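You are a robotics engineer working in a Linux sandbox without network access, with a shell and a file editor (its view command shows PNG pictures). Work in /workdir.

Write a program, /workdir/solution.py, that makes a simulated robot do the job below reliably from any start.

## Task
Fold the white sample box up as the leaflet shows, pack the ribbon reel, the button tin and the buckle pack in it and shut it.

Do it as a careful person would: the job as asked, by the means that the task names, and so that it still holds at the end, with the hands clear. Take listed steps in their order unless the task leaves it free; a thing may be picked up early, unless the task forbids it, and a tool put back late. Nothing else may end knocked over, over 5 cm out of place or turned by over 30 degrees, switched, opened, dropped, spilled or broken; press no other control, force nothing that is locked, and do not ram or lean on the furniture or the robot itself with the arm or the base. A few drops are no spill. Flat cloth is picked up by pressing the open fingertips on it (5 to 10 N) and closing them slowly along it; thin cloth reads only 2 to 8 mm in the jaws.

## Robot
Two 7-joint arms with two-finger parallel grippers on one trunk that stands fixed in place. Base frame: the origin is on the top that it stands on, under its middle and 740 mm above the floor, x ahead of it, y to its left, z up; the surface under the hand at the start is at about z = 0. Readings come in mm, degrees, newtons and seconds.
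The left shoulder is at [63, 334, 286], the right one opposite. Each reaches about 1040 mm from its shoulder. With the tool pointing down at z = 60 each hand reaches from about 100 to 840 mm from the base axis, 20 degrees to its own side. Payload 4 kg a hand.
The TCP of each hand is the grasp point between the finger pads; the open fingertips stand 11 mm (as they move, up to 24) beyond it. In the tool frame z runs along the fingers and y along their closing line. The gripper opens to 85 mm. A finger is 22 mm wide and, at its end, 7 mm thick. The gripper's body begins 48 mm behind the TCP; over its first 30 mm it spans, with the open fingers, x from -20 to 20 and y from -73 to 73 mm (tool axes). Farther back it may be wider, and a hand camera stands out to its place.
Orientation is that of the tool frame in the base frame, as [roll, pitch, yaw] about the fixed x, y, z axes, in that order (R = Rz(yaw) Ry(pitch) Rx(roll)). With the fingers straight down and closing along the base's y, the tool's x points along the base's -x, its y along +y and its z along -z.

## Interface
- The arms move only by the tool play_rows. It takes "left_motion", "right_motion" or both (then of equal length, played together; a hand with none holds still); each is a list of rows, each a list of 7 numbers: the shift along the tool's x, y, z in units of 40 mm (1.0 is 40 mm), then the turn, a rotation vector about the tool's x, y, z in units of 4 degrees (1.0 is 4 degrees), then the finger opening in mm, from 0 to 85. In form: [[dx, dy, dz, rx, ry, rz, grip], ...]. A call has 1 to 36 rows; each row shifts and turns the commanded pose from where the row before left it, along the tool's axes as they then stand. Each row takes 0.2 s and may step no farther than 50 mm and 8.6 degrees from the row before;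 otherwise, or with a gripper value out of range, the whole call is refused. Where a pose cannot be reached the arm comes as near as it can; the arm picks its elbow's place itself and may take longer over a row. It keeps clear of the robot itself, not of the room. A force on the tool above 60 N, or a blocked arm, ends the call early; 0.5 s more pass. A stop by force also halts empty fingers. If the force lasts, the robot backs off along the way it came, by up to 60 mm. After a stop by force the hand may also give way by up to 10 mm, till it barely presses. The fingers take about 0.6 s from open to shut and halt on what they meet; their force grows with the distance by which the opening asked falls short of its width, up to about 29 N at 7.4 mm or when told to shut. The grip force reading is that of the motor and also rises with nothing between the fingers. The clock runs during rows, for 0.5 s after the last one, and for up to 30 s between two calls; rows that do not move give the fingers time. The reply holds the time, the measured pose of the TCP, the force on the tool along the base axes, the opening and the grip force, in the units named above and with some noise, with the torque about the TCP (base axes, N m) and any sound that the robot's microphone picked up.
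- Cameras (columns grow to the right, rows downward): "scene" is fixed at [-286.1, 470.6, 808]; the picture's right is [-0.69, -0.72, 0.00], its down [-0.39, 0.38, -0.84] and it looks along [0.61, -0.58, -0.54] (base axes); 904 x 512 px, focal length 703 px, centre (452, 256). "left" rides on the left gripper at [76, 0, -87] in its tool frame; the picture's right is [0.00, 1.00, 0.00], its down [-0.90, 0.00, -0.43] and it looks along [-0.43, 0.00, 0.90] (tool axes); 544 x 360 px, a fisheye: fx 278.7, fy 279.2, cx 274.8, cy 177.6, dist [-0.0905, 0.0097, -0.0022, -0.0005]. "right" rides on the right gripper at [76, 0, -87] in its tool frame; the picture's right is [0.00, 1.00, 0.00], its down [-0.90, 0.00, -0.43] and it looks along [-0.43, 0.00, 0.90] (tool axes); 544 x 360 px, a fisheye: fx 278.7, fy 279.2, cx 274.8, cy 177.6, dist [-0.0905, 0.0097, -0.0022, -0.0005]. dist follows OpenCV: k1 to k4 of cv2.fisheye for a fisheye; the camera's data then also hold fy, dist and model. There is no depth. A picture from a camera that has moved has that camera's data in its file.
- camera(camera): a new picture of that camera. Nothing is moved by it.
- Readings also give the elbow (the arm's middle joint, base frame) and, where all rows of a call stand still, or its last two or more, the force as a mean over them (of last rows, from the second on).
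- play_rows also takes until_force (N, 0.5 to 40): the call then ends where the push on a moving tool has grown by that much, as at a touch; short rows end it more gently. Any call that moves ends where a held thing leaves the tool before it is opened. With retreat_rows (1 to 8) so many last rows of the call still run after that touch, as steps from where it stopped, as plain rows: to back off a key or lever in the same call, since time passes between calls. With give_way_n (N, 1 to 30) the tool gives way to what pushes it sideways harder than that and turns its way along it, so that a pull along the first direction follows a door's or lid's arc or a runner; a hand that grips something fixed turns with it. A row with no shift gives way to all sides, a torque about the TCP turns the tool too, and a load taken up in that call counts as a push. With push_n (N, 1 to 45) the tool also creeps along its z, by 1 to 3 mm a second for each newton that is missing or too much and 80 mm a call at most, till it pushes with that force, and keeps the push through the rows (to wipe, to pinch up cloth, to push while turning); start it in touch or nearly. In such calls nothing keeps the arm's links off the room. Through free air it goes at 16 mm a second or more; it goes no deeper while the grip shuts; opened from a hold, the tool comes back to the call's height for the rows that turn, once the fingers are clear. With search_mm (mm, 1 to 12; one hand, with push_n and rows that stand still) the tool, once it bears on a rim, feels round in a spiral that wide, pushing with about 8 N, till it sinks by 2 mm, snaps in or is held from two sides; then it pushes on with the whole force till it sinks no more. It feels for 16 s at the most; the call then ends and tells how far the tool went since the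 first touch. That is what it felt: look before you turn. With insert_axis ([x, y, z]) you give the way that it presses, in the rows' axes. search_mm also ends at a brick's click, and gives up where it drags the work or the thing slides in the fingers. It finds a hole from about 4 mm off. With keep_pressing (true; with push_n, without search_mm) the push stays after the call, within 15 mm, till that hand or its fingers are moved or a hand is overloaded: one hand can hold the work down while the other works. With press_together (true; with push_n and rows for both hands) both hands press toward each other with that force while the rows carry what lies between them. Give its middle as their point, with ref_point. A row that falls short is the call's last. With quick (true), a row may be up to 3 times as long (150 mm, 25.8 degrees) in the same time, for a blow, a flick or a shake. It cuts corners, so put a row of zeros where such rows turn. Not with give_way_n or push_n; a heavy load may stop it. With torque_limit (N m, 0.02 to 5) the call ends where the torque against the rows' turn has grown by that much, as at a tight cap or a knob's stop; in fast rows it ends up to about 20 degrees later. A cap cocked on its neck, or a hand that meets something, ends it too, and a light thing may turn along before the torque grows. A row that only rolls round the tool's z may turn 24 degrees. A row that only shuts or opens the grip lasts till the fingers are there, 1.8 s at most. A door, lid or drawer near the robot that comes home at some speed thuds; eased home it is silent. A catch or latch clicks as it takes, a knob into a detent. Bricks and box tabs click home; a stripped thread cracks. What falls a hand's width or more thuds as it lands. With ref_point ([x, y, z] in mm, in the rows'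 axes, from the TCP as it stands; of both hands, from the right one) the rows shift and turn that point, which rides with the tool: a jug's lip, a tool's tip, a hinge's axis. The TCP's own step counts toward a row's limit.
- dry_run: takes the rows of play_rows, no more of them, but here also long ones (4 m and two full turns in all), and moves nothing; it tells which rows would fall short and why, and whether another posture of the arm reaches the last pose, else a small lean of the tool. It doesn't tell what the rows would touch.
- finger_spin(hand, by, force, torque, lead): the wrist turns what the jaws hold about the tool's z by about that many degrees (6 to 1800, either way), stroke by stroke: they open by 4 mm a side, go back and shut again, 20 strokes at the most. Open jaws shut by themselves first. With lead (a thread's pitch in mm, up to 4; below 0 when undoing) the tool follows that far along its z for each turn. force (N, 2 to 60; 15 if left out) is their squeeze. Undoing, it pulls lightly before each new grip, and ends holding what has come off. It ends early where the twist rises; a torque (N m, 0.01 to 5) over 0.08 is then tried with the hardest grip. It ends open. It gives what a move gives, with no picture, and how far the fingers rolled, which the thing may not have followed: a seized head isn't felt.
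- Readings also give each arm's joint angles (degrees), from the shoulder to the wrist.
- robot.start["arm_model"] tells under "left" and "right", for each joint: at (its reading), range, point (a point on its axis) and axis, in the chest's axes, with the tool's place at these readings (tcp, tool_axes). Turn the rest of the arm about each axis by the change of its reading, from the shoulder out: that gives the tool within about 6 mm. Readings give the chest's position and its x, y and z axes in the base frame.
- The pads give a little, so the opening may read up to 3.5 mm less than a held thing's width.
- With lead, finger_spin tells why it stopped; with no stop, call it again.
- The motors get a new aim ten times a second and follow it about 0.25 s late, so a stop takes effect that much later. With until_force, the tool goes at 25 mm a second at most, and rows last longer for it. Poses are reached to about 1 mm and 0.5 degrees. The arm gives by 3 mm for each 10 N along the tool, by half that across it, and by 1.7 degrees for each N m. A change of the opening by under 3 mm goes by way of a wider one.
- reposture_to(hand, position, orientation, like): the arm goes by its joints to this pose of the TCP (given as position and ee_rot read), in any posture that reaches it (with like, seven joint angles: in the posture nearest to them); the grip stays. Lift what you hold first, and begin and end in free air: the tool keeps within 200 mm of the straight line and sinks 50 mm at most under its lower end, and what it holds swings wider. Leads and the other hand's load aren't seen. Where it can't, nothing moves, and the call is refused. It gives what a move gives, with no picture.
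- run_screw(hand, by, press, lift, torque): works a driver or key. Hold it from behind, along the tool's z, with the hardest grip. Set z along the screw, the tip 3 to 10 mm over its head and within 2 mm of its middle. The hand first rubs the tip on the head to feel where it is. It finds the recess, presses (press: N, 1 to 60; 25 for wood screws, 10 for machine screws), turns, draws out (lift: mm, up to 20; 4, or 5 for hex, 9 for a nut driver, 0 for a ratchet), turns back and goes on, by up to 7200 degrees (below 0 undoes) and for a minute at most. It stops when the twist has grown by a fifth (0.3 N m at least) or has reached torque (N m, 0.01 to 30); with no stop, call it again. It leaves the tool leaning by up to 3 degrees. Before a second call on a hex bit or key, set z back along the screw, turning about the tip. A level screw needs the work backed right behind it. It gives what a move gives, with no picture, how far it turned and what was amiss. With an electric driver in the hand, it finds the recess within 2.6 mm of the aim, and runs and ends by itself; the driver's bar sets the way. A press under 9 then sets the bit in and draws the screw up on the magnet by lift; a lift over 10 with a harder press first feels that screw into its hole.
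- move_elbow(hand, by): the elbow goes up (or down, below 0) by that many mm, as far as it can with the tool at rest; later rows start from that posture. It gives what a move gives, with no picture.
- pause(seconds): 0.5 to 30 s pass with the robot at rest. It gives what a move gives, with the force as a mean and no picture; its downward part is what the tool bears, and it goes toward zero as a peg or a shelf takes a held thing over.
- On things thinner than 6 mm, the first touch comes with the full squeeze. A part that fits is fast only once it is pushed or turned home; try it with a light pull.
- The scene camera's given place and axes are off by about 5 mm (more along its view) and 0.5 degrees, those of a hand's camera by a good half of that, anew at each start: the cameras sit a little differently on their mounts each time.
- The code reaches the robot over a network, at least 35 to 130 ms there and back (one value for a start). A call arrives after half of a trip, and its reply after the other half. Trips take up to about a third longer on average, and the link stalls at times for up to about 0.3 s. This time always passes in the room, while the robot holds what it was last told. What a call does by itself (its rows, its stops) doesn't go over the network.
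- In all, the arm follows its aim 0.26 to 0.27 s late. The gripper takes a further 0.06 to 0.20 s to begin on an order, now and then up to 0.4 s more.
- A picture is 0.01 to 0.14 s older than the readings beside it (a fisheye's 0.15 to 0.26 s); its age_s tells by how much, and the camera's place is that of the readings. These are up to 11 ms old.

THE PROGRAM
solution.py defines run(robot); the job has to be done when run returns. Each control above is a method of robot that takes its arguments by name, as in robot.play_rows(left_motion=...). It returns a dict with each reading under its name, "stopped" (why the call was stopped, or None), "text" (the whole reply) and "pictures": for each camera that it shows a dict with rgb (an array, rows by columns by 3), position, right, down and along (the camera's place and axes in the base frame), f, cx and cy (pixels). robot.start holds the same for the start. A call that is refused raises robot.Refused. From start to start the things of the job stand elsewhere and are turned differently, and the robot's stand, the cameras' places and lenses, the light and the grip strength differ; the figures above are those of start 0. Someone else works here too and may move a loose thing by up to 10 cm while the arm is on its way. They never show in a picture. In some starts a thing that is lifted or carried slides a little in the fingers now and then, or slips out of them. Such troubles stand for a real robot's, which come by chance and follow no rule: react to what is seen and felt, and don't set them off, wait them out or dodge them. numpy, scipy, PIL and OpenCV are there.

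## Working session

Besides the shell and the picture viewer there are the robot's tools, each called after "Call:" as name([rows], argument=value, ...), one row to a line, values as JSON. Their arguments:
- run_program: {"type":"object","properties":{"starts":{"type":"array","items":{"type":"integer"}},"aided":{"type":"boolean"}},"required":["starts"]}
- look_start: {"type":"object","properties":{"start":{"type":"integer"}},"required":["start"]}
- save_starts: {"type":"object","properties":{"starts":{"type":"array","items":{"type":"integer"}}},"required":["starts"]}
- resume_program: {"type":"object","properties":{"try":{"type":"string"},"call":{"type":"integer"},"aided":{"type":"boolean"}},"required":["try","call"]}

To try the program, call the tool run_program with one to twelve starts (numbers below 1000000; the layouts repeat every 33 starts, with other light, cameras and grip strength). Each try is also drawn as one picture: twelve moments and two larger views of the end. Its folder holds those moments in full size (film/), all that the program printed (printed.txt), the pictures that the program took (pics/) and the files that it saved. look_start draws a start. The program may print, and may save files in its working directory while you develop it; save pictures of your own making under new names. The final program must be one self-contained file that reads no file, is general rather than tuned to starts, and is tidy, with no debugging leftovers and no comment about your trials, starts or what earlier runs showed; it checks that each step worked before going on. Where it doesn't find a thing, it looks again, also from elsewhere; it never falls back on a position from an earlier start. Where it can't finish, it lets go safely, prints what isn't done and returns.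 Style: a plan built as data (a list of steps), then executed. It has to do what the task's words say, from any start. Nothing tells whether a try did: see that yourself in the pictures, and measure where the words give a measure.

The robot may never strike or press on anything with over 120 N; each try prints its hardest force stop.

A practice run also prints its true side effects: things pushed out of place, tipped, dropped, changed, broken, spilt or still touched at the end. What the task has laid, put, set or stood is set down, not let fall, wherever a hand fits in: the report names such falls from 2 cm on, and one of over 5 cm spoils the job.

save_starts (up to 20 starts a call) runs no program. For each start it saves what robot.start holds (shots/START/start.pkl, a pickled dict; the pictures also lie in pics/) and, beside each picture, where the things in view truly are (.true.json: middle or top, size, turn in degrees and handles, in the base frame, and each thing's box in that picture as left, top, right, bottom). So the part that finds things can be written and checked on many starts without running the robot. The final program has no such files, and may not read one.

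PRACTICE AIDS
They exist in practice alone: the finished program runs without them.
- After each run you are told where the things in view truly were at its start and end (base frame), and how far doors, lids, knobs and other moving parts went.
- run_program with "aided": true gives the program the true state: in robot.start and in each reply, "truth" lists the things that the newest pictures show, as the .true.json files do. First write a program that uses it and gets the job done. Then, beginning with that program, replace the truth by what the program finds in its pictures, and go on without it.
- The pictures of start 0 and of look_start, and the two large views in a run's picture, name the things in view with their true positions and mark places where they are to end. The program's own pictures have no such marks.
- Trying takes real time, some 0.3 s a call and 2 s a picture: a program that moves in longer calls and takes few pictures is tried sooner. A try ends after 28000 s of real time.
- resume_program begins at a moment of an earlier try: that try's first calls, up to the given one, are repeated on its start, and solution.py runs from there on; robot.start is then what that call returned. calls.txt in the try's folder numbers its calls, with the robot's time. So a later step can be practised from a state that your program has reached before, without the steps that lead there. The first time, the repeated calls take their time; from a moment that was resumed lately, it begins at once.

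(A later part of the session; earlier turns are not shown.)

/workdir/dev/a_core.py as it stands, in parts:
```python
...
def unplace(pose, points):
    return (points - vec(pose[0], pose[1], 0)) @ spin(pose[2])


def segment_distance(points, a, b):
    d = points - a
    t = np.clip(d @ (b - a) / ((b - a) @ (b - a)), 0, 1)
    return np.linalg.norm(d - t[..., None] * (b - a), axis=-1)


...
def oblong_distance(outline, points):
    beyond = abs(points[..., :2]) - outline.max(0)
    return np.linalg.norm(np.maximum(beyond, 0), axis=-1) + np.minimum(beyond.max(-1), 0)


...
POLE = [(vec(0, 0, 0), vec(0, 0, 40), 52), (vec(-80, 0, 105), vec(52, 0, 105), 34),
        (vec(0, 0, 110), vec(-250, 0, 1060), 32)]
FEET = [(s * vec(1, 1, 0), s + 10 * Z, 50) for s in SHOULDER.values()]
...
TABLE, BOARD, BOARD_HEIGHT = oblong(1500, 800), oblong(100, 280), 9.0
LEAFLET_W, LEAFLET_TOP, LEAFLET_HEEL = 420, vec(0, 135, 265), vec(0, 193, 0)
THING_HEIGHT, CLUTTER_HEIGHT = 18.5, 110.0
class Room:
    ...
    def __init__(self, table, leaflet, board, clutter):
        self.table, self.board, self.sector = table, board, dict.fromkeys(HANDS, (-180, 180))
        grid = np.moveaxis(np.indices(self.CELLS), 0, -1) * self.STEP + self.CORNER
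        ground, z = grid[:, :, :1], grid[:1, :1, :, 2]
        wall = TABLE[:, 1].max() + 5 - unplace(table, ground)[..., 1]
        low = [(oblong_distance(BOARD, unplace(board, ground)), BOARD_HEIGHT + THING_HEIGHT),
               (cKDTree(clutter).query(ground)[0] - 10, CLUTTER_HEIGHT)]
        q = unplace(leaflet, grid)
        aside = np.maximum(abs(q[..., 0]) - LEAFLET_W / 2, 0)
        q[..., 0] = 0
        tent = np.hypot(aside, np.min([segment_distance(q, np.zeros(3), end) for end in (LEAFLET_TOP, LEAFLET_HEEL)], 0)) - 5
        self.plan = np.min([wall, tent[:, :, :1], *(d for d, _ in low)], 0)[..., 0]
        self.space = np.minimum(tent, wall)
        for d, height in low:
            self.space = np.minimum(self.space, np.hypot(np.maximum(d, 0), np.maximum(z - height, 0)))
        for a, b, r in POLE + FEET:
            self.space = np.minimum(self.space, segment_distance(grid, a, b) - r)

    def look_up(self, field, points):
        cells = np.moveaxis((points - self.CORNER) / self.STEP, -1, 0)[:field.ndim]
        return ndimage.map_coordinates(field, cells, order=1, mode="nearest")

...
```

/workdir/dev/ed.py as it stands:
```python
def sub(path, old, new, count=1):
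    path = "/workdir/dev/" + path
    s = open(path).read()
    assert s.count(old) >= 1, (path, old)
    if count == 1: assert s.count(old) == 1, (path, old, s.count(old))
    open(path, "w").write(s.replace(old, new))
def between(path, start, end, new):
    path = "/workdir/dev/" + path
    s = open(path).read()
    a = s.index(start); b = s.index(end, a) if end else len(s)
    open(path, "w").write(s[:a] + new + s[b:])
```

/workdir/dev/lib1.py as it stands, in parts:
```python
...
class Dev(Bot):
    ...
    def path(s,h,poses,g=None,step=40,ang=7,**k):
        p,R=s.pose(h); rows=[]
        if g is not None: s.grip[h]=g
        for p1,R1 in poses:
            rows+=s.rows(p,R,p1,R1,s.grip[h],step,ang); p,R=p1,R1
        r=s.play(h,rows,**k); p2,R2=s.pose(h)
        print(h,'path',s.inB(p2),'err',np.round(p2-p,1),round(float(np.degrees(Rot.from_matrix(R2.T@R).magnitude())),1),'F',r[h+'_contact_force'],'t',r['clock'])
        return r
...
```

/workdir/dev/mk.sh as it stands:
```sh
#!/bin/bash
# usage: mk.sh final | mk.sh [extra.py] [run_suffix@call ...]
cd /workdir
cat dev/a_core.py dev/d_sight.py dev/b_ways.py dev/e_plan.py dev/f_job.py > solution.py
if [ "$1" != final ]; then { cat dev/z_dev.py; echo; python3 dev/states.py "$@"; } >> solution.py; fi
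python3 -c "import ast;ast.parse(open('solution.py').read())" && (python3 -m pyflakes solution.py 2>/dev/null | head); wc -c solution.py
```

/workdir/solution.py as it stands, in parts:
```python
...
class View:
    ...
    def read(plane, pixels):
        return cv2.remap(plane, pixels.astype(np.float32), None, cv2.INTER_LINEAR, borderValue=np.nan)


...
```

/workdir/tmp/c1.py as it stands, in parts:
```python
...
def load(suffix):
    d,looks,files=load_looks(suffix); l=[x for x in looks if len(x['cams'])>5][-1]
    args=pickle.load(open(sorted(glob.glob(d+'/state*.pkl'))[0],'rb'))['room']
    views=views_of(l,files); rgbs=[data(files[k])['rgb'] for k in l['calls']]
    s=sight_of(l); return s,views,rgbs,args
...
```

```bash
cd /workdir; cat dev/d_sight.py
```

```text
# ---------------------------------------------------------------- seeing

CAMERAS = HANDS + ("scene",)


class View:
    """A picture as planes of lightness and colour; what the robot itself hides is NaN in them."""

    def __init__(self, camera, data, balls):
        self.camera = camera
        self.position = vec(*data["position"])
        self.axes = np.array([data[key] for key in ("right", "down", "along")])
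        self.focal, self.centre = vec(data["f"], data.get("fy", data["f"])), vec(data["cx"], data["cy"])
        self.lens = data.get("dist")
        rgb = data["rgb"].astype(np.float32)
        red, green, blue = np.log(cv2.GaussianBlur(rgb, (0, 0), 1.2) + 4).transpose(2, 0, 1)
        self.light = np.log(cv2.GaussianBlur(rgb, (0, 0), 0.6).mean(2) + 4)
        self.green, self.warm, self.red = green - 0.58 * red - 0.42 * blue, red - blue, red - green
        self.plain = (np.maximum(red, green) < np.log(246)) & (self.light > np.log(60)) & (self.warm < 0.48)
        self.rays = self.cast_rays()
        self.hidden = self.covered(balls)
        self.light[self.hidden] = np.nan
        self.planes = {}

    def bent(self, angle):
        """How far from the middle, in focal lengths, a ray at this angle to the axis lands."""
        if self.lens is None:
            return np.tan(np.minimum(angle, 1.4))
        return angle * np.polyval([*self.lens[::-1], 1], np.minimum(angle, 1.3) ** 2)

    def cast_rays(self):
        """The directions of every third pixel."""
        height, width = self.light.shape
        flat = (np.mgrid[1:height:3, 1:width:3][::-1].transpose(1, 2, 0) - self.centre) / self.focal
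        angles = np.linspace(0, 1.3, 200)
        angle = np.interp(np.linalg.norm(flat, axis=2), self.bent(angles), angles)[..., None]
        return np.dstack([np.sin(angle) * unit(flat + 1e-9), np.cos(angle)]) @ self.axes

    def in_full(self, mask):
        return cv2.resize(mask.astype(np.uint8), self.light.shape[::-1], interpolation=cv2.INTER_NEAREST) > 0

    def covered(self, balls):
        to = balls[:, :3] - self.position
        grazing = (to ** 2).sum(1) - balls[:, 3] ** 2
        apart = grazing > 45 ** 2
        return self.in_full((self.rays @ to[apart].T > np.sqrt(grazing[apart])).any(2) | (self.rays @ self.axes[2] < cos(59)))

    def landing(self, heights):
        """Where the rays come down to a height, or to each of several."""
        return self.position + np.multiply.outer(heights - self.position[2], self.rays / np.minimum(self.rays[..., 2:], -1e-3))

    def bare_table(self, room):
        """The pixels that would show the table if the box were not there."""
        points = self.landing(np.arange(0, min(self.position[2], 280), 35))
        return self.in_full((room.on_table(points[0]) > 8) & (room.look_up(room.space, points) > 15).all(0)) & ~self.hidden

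    def project(self, points, error=np.zeros(6)):
        """Pixels of points; error is the shift and turn of the camera on its mount."""
        q = ((points - self.position) @ self.axes.T - error[:3]) @ turn(error[3:])
        off_axis = np.hypot(q[..., :1], q[..., 1:2]) + 1e-9
        return self.centre + self.focal * q[..., :2] / off_axis * self.bent(np.arctan2(off_axis, q[..., 2:]))

    @staticmethod
    def read(plane, pixels):
        return cv2.remap(plane, pixels.astype(np.float32), None, cv2.INTER_LINEAR, borderValue=np.nan)


def mean_seen(values):
    return np.nansum(values, 0) / np.maximum(np.isfinite(values).sum(0), 1)


def level_grid(middle, cells, step, z=0.0):
    """Points (x, y, 3) of a level square with so many cells each way from its middle."""
    grid = np.mgrid[-cells:cells + 1, -cells:cells + 1, :1][..., 0].transpose(1, 2, 0) * float(step)
    return grid + vec(middle[0], middle[1], z)


def match(evidence, points, weights, middle, span, yaws, step):
    """The pose within span of middle at which the weighted points gather the most evidence, and how much."""
    cells, rim = int(span / step), int(np.hypot(points[:, 0], points[:, 1]).max() / step) + 1
    scores = np.zeros((len(yaws), 2 * cells + 1, 2 * cells + 1))
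    for z in np.unique(points[:, 2]):
        layer = evidence(level_grid(middle, cells + rim, step, z)).astype(np.float32)
        here = points[:, 2] == z
        for score, yaw in zip(scores, yaws):
            kernel = np.zeros((2 * rim + 1, 2 * rim + 1), np.float32)
            np.add.at(kernel, tuple(np.round(points[here] @ spin(yaw).T / step).astype(int).T[:2] + rim), weights[here])
            score += cv2.matchTemplate(layer, kernel, cv2.TM_CCORR)
    k, i, j = np.unravel_index(scores.argmax(), scores.shape)
    return vec(middle[0] + (i - cells) * step, middle[1] + (j - cells) * step, yaws[k]), scores.max()


def pattern(outlines, band, step, z=0.0, depth=None):
    """Points in a flat shape (to some depth) that weigh 1 in all, and points round it that weigh -1."""
    grid = level_grid((0, 0), int((max(abs(o).max() for o in outlines) + band) / step) + 1, step, z)
    filled = ndimage.binary_closing(np.any([inside(o, grid) for o in outlines], 0))
    core = filled & (ndimage.distance_transform_edt(filled) * step <= (depth or np.inf))
    ring = ~filled & (ndimage.distance_transform_edt(~filled) * step <= band)
    return grid[core | ring], (core / core.sum() - ring / ring.sum())[core | ring]


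THINGS = {"ribbon reel": disc(52), "button tin": disc(50), "buckle pack": oblong(42, 75)}
COLOURED = {"ribbon reel": [disc(43)], "button tin": [disc(50)],
            "buckle pack": [oblong(42, 20) + vec(0, y) for y in (-27.5, 27.5)]}
CREASES = [name for name in PANELS if name != "floor"]


def card_rim(step=7):
    """For each panel, points along its edge as cut and the direction out of the panel at each."""
    rims = {}
    for name, (*_, outline) in PANELS.items():
        corners = np.c_[outline, np.full(len(outline), CARD / 2)]
        points, outward = [], []
        for a, b in zip(corners, np.roll(corners, -1, 0)):
            run = along(a, b, step)[1:-1]
            normal = np.cross(unit(b - a), Z)
            points += [*run]
            outward += [normal * np.sign(normal @ (a - corners.mean(0)))] * len(run)
        rims[name] = np.array(points), np.array(outward)
    tabs = rims["inner"][0]
    tabs[(tabs[:, 1] == INNER_END) & (abs(abs(tabs[:, 0]) - 53) < 18), 1] -= 2.8
    return rims


RIMS = card_rim()


def pierced(outline, eye, rays):
    """Which of the rays from an eye pass through a panel; all in the panel's own frame."""
    corners = np.c_[outline, np.zeros(len(outline))]
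    normals = np.cross(np.roll(corners, -1, 0) - corners, Z)
    normals = np.vstack([normals * np.sign(normals[0] @ (corners[0] - corners.mean(0))), -Z, Z])
    gaps = ((np.vstack([corners, 0 * Z, CARD * Z]) - eye) * normals).sum(1)
    rates = rays @ normals.T + 1e-9
    return np.where(rates < 0, gaps / rates, 0).max(1) < np.where(rates > 0, gaps / rates, np.inf).min(1)


class Sight:
    """Finds things in pictures.  It keeps an estimate, with its spread, of the box's pose, of the angles
    of its creases and of how each camera sits on its mount."""

    def __init__(self):
        self.state = np.zeros(3 + len(CREASES) + 6 * len(CAMERAS))
        self.spread = np.diag(np.r_[np.full(3 + len(CREASES), 0.2), [1.6, 1.6, 3.6, 0.2, 0.2, 0.25] * 2, 6, 6, 10, 0.6, 0.6, 0.6] ** 2)
        self.table_green, self.room = {}, None

    @property
    def box(self):
        return self.state[:3].copy()

    @property
    def angles(self):
        return dict(zip(CREASES, self.state[3:]))

    @staticmethod
    def mount(camera):
        return 3 + len(CREASES) + 6 * CAMERAS.index(camera) + np.arange(6)

    def expect(self, index, value, doubt):
        self.state[index] = value
        self.spread[index, :] = self.spread[:, index] = 0
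        self.spread[index, index] = np.square(doubt)

    def expect_box(self, pose, doubt):
        self.expect([0, 1, 2], pose, vec(doubt, doubt, doubt / 3))

    def expect_angle(self, name, angle, doubt):
        self.expect(3 + CREASES.index(name), angle, doubt)

    def learn_table_colour(self, views):
        """For each camera: the table is the greenest of the large, dull areas."""
        for camera in CAMERAS:
            green = np.concatenate([v.green[v.plain & ~v.hidden] for v in views if v.camera == camera])
            counts, edges = np.histogram(green, 200, (-0.1, 0.1))
            counts = ndimage.gaussian_filter1d(counts.astype(float), 2)
            peaks = np.flatnonzero((counts == ndimage.maximum_filter1d(counts, 9)) & (counts > 0.2 * counts.max()))
            self.table_green[camera] = edges[peaks[-1]]

    def plane(self, view, kind):
        """How much each pixel looks like a kind of thing."""
        if kind not in view.planes:
            view.planes[kind] = np.where(view.hidden, np.nan, self.likeness(view, kind)).astype(np.float32)
        return view.planes[kind].copy()

    def likeness(self, view, kind):
        tint = view.green - self.table_green[view.camera]
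        table = view.plain & (abs(tint) < 0.014) & ~view.hidden
        sample = table & (self.silhouette(view) == 0)
        usual, warmth = (np.median(view.light[sample]), np.median(view.warm[sample])) if sample.sum() > 2000 else (5.0, 0.25)
        table &= view.light < usual + 0.27
        if kind == "table":
            return table
        if kind == "anything":
            return np.ones_like(tint)
        if kind == "coloured":
            return (abs(tint) > 0.07) | (view.warm > warmth + 0.25)
        if kind in ("card", "paper"):
            pale = (view.light > usual + (0.05 if kind == "card" else -0.2)) & (abs(tint) < 0.07)
            return 1.0 * (~table & pale & (view.warm < max(0.42, warmth + 0.2))) - table
        if kind == "covered table":
            signs = [(view.light - usual - 0.28) / 0.04, (-0.011 - tint) / 0.005, (view.warm - warmth - 0.13) / 0.05]
            return np.clip(np.max(signs, 0), -1, 1) * (view.light > usual - 1) * (view.bare_table(self.room) if self.room else 1)
        if kind == "board":
            value = np.clip((usual - view.light) / 0.3, -0.5, 1) + np.clip(tint / 0.025, -1, 1)
            return np.where((abs(tint) > 0.07) | (view.warm > 0.48), 1, value)
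        if kind == "ribbon reel":
            return (view.red > 0.5) & (tint < -0.25) & (view.warm - view.red < 0.25)
        if kind == "button tin":
            return ndimage.binary_fill_holes((tint > 0.075) & (view.red < 0.03) & (abs(view.warm - 0.18) < 0.22))
        return (view.warm < -0.1) & (tint < -0.03)

    def pixels(self, view, points):
        return view.project(points, self.state[self.mount(view.camera)])

    def silhouette(self, view, angles=()):
        """Where the box should be in a view, with some of its creases at other angles."""
        mask = np.zeros(view.light.shape, np.uint8)
        for name, (R, t) in panel_frames({**self.angles, **dict(angles)}).items():
            border = self.pixels(view, place(self.box, BORDERS[name] @ R.T + t))
            cv2.fillPoly(mask, [np.round(border * 8).astype(np.int32)], 1, shift=3)
        return mask

    def evidence(self, views, kind, at_box=None, table=None):
        """A function that tells how much points of the room look like a kind of thing in these views.
        at_box is what the box's own pixels are to count as; given a table, only what is seen against it counts."""
        planes = [self.plane(view, kind) for view in views]
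        for view, plane in zip(views, planes if table is not None else []):
            plane *= view.in_full(inside(TABLE, unplace(table, view.landing(0))))
        for view, plane in zip(views, planes if at_box is not None else []):
            plane[cv2.dilate(self.silhouette(view), np.ones((7, 7), np.uint8)) > view.hidden] = at_box
        return lambda points: mean_seen(np.array([v.read(plane, self.pixels(v, points)) for v, plane in zip(views, planes)]))

    def find_table(self, views):
        """The table's pose, with y toward the wall: the floor shows beyond the other long edge."""
        evidence = self.evidence(views, "table")
        pose, _ = match(evidence, *pattern([TABLE], 80, 16), (0, 0), 800, np.arange(0, 180, 2.0), 16)
        beyond = level_grid((0, 0), 10, 1) * vec(60, 6, 0) + (TABLE[:, 1].max() + 100) * Y
        behind, before = (self.evidence(views, "coloured")(place(pose, side * beyond)).mean() for side in (1, -1))
        pose[2] += 180 * (behind > before)
        return match(evidence, *pattern([TABLE], 24, 6, depth=24), pose, 42, pose[2] + np.arange(-3, 3.1, 0.5), 6)

    def find_leaflet(self, views, table):
        """The pose of the middle of the leaflet's lower edge, with y the way that it leans."""
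        points, weights = pattern([oblong(LEAFLET_W, 264)], 33, 11)
        height = np.round((points[:, 1] + 132) / 33) / 9
        points = points[:, :1] * X + (height + 1 / 18)[:, None] * LEAFLET_TOP
        points[:, 2] = np.maximum(points[:, 2], 0)
        evidence = self.evidence(views, "paper", -1, table)
        pose, _ = match(evidence, points, weights, table, 400, table[2] + np.arange(-42, 43, 6), 12)
        return match(evidence, points, weights, pose, 25, pose[2] + np.arange(-6, 6.1, 1.5), 5)

    def find_blank(self, views, table):
        outlines = [panel[3] for panel in PANELS.values()]
        evidence = self.evidence(views, "card")
        pose, _ = match(evidence, *pattern(outlines, 24, 8, depth=40), table, 600, np.arange(0, 360, 4.0), 8)
        return match(evidence, *pattern(outlines, 12, 3, depth=12), pose, 24, pose[2] + np.arange(-4, 4.1), 3)

    def find_thing(self, views, name, middle, span, base, by_colour=True):
        """The pose of a trimming that rests at the height base, told by its colour or else by its outline."""
        evidence = self.evidence(views, name) if by_colour else self.evidence(views, "covered table", -1)
        outlines, top, round_ = COLOURED[name] if by_colour else [THINGS[name]], base + THING_HEIGHT, len(THINGS[name]) > 4
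        yaws = [0.0] if round_ else np.arange(0, 180, 12.0)
        pose, _ = match(evidence, *pattern(outlines, 20, 4, top), middle, span, yaws, 4)
        yaws = [0.0] if round_ else pose[2] + np.arange(-14, 15, 2)
        pose, score = match(evidence, *pattern(outlines, 8, 1, top - 6), pose, 14, yaws, 1)
        return pose, score if by_colour else score - 0.45

    def find_board(self, views, middle):
        return match(self.evidence(views, "board"), *pattern([BOARD], 12, 3, BOARD_HEIGHT, 18), middle, 120,
                     np.arange(0, 180, 2.0), 3)

    def find_clutter(self, views, table, board):
        """Points of the table where something coloured lies, other than on the board, and unseen ones next to them."""
        grid = place(table, level_grid((0, 0), 125, 6))
        bare, coloured, seen = (self.evidence(views, kind)(grid) for kind in ("table", "coloured", "anything"))
        elsewhere = (oblong_distance(BOARD, unplace(board, grid)) > 25) & (oblong_distance(TABLE, unplace(table, grid)) < 0)
        covered = ndimage.binary_opening((coloured > bare + 0.1) & elsewhere, np.ones((7, 7)))
        return grid[ndimage.binary_dilation(covered, iterations=15, mask=(seen == 0) & elsewhere)]

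    def outline(self, view):
        """Where the box's outline should run in a view: a function of the state that gives its points in
        the box frame, and the direction out of the box at each, in the picture."""
        eye, frames = unplace(self.box, view.position), panel_frames(self.angles)
        faces, ends, owners = [], [], []
        for name, (R, t) in frames.items():
            rim, outward = RIMS[name]
            sight = rim - (eye - t) @ R
            face = rim - CARD / 2 * np.sign(sight[:, 2] * (sight * outward).sum(1))[:, None] * Z
            past = unit(np.cross(sight, np.cross(outward, Z)))
            past *= np.sign((past * outward).sum(1))[:, None]
            faces.append(face)
            ends.append(np.array([face, face + np.cross(outward, Z), face + 0.4 * past]) @ R.T + t)
            owners += [name] * len(rim)
        ends = np.concatenate(ends, 1)
        at, ahead, out = self.pixels(view, place(self.box, ends))
        normal = unit((ahead - at)[:, ::-1] * vec(1, -1) + 1e-9)
        normal *= np.sign((normal * (out - at)).sum(1))[:, None]
        beside = view.read(np.float32(self.silhouette(view)), at[:, None] + vec(-5, -3, 3.5, 6)[:, None] * normal[:, None])
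        which = (beside[:, :2] > 0.5).all(1) & (beside[:, 2:] < 0.5).all(1)
        for name, (R, t) in frames.items():
            which[which] = ~pierced(PANELS[name][3], (eye - t) @ R, (ends[2, which] - eye) @ R)
        faces, owners = np.vstack(faces)[which], np.array(owners)[which]

        def points(state):
            return np.vstack([faces[owners == name] @ R.T + t for name, (R, t) in panel_frames(dict(zip(CREASES, state[3:]))).items()])
        return points, normal[which]

    def search(self, views, span):
        """Moves the estimate, by up to span, to where the outline best parts card from table."""
        planes = [self.plane(view, "covered table") for view in views]
        for step in (span / 12, span / 40):
            offsets = np.mgrid[-12:13, -12:13, -6:7].reshape(3, -1).T * vec(step, step, step / 3)
            poses, score = self.box + offsets, np.zeros(len(offsets))
            for view, plane in zip(views, planes):
                points, normal = self.outline(view)
                if len(normal):
                    at = self.pixels(view, place_each(poses, points(self.state)[::3]))
                    across = (2 + 0.6 * step) * normal[::3]
                    score += np.nansum(view.read(plane, at - across) - view.read(plane, at + across), 1)
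            self.expect_box(poses[score.argmax()], 1.5 * step)

    def favours(self, views, angles, rather_than):
        """From -1 to 1: how much better one set of angles than another explains the views."""
        votes = []
        for view in views:
            sign = self.silhouette(view, angles).astype(int) - self.silhouette(view, rather_than)
            clear = cv2.erode(np.uint8(sign != 0), np.ones((5, 5), np.uint8)) > view.hidden
            votes.append((sign * self.plane(view, "covered table"))[clear])
        votes = np.concatenate(votes)
        return votes.sum() / (np.count_nonzero(votes) + 200)

    def likeliest(self, views, candidates):
        """Of some sets of the creases' angles, the one that best parts card from table; or none, if none is
        clearly better than the estimate."""
        planes = [np.nan_to_num(self.plane(view, "covered table")) for view in views] if candidates else []

        def score(angles):
            return sum(np.vdot(self.silhouette(view, angles), plane) for view, plane in zip(views, planes)) + 100 * (not angles)
        return max([{}, *candidates], key=score)

    def edges(self, view, reach):
        """Measures across the outline for a step in lightness that parts card from table.  Gives the offsets
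        found, how they change with the state, and how many places were in view."""
        points, normal = self.outline(view)
        if not len(normal):
            return np.zeros(0), np.zeros((0, len(self.state))), 0

        def pixels(state):
            return view.project(place(state[:3], points(state)), state[self.mount(view.camera)])
        at = pixels(self.state)
        steps = np.arange(-reach - 5, reach + 5.1, 0.5)
        across = at[:, None] + steps[:, None] * normal[:, None]
        lines = np.exp(view.read(view.light, across[:, 6:-6]))
        seen = np.isfinite(lines).all(1)
        lines = np.nan_to_num(lines, nan=1.0)
        covered = np.nan_to_num(view.read(self.plane(view, "covered table"), across))
        parting = np.clip(ndimage.correlate1d(covered, np.repeat([1, 0, -1], (7, 3, 7)) / 14, 1)[:, 8:-8], 0, 1)
        fall, steps = (lines[:, :-4] - lines[:, 4:]) / lines.max(1, keepdims=True), steps[8:-8]
        merit = np.sqrt(abs(fall)) * np.where(fall > 0, 1, parting) * (0.3 + parting)
        best = (merit * (1 - 0.5 * (steps / (reach + 1)) ** 2))[:, 2:-2].argmax(1) + 2
        peak = np.take_along_axis(fall, best[:, None] + np.arange(-2, 3), 1)
        peak *= np.sign(peak[:, 2:3])
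        _, slope, curve = np.polynomial.polynomial.polyfit(np.linspace(-1, 1, 5), peak.T, 2)
        summit = -slope / np.minimum(2 * curve, -1e-6)
        offset = steps[best] + summit
        good = seen & (peak[:, 2] > 0.05) & (abs(summit) < 0.8) & (lines.min(1) > 40)
        slopes = np.zeros((len(at), len(self.state)))
        for i in np.r_[:3 + len(CREASES), self.mount(view.camera)]:
            slopes[:, i] = ((pixels(self.state + 0.1 * np.eye(len(self.state))[i]) - at) * normal).sum(1) / 0.1
        return offset[good], slopes[good], seen.sum()

    def fit(self, views):
        """Improves the estimate by the box's outline in these views.  Gives the share of the outline that
        agrees with it, and how many places of it were in view."""
        before, belief = self.state.copy(), np.linalg.inv(self.spread)
        for reach, scale in ((10, 4.0), (6, 2.0), (4, 1.0), (3, 0.7)):
            offsets, slopes, counts = zip(*[self.edges(view, reach) for view in views])
            offsets, slopes, change = np.concatenate(offsets), np.vstack(slopes), np.zeros(len(before))
            for _ in range(6):
                misfit = offsets - slopes @ change
                weighted = slopes.T / (1 + (misfit / scale) ** 2) ** 2 / (2.5 * scale) ** 2
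                knowledge = belief + weighted @ slopes
                change = np.linalg.solve(knowledge, weighted @ offsets + belief @ (before - self.state))
            self.state += change
        self.spread = np.linalg.inv(knowledge)
        return (abs(misfit) < 1.5).sum() / max(sum(counts), 1), sum(counts)
```

```bash
cd /workdir; python3 - <<'EOF'
import sys; sys.path.insert(0,'/workdir/dev')
from ed import *
s=open('dev/a_core.py').read()
a=s.index("        grid = np.moveaxis(np.indices(self.CELLS), 0, -1)"); b=s.index("    def look_up(self, field, points):")
s=s[:a]+'''        ground = np.moveaxis(np.indices((*self.CELLS[:2], 1))[..., 0], 0, -1) * self.STEP + self.CORNER
        wall = TABLE[:, 1].max() + 5 - unplace(table, ground)[..., 1]
        low = [(oblong_distance(BOARD, unplace(board, ground)), BOARD_HEIGHT + THING_HEIGHT),
               (cKDTree(clutter).query(ground)[0] - 10, CLUTTER_HEIGHT)]
        q = unplace(leaflet, ground)
        aside = np.maximum(abs(q[..., 0]) - LEAFLET_W / 2, 0)

        def tent(z):
            across = [segment_distance(q * Y + z * Z, np.zeros(3), end) for end in (LEAFLET_TOP, LEAFLET_HEEL)]
            return np.hypot(aside, np.min(across, 0)) - 5

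        def layer(z):
            return np.min([wall, tent(z), *(np.hypot(np.maximum(d, 0), max(z - height, 0)) for d, height in low),
                           *(segment_distance(ground + z * Z, a, b) - r for a, b, r in POLE + FEET)], 0)
        self.plan = np.min([wall, tent(0), *(d for d, _ in low)], 0)
        self.space = np.dstack([layer(z) for z in self.STEP * np.arange(self.CELLS[2])])

'''+s[b:]
open('dev/a_core.py','w').write(s)
EOF
dev/mk.sh final; python3 tmp/lint.py; cp solution.py tmp/final_105.py
(OMP_NUM_THREADS=1 python3 tmp/mem.py | tail -7) &
OMP_NUM_THREADS=1 python3 - <<'EOF'
import pickle,numpy as np
A,B={},{}
exec(open('tmp/final_104.py').read(),A); exec(open('solution.py').read(),B)
for n in (229,212,219):
    args=pickle.load(open(f'tmp/rm_{n}.pkl','rb'))[0]; a,b=A['Room'](*args),B['Room'](*args)
    print(n,a.space.shape,b.space.shape,abs(a.space-b.space).max(),abs(a.plan-b.plan).max())
EOF
wait
```

```text
106594 solution.py
unused local match {'score'}
attrs only stored set() longest line 142 lines 2148
229 (166, 201, 76) (166, 201, 76) 0.0 0.0
212 (166, 201, 76) (166, 201, 76) 0.0 0.0
219 (166, 201, 76) (166, 201, 76) 0.0 0.0
room         now 278 MB, max rss 278 MB, numpy peak 154 MB, cpu 12.7
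[-48.  208.   89.5] 0.5168979167938232 [105.  166.1 350. ] 1.125638723373413 [-129.    79.    74.5] 0.9442899683490396 {'ribbon reel': (array([ 231., -119.,    0.]), np.float64(0.8304176926612854)), 'button tin': (array([ 142., -139.,    0.]), np.float64(0.4351315498352051)), 'buckle pack': (array([  48., -149.,   98.]), np.float64(0.5815011858940125))} [ 140.3 -132.7  100. ] 968030469.7496192 11083466.931469971
confine      now 300 MB, max rss 300 MB, numpy peak 154 MB, cpu 12.9
[inf, 7.34]
choose       now 300 MB, max rss 300 MB, numpy peak 141 MB, cpu 13.1
slide        now 320 MB, max rss 400 MB, numpy peak 246 MB, cpu 23.0
[265.  206.1 360. ]
```

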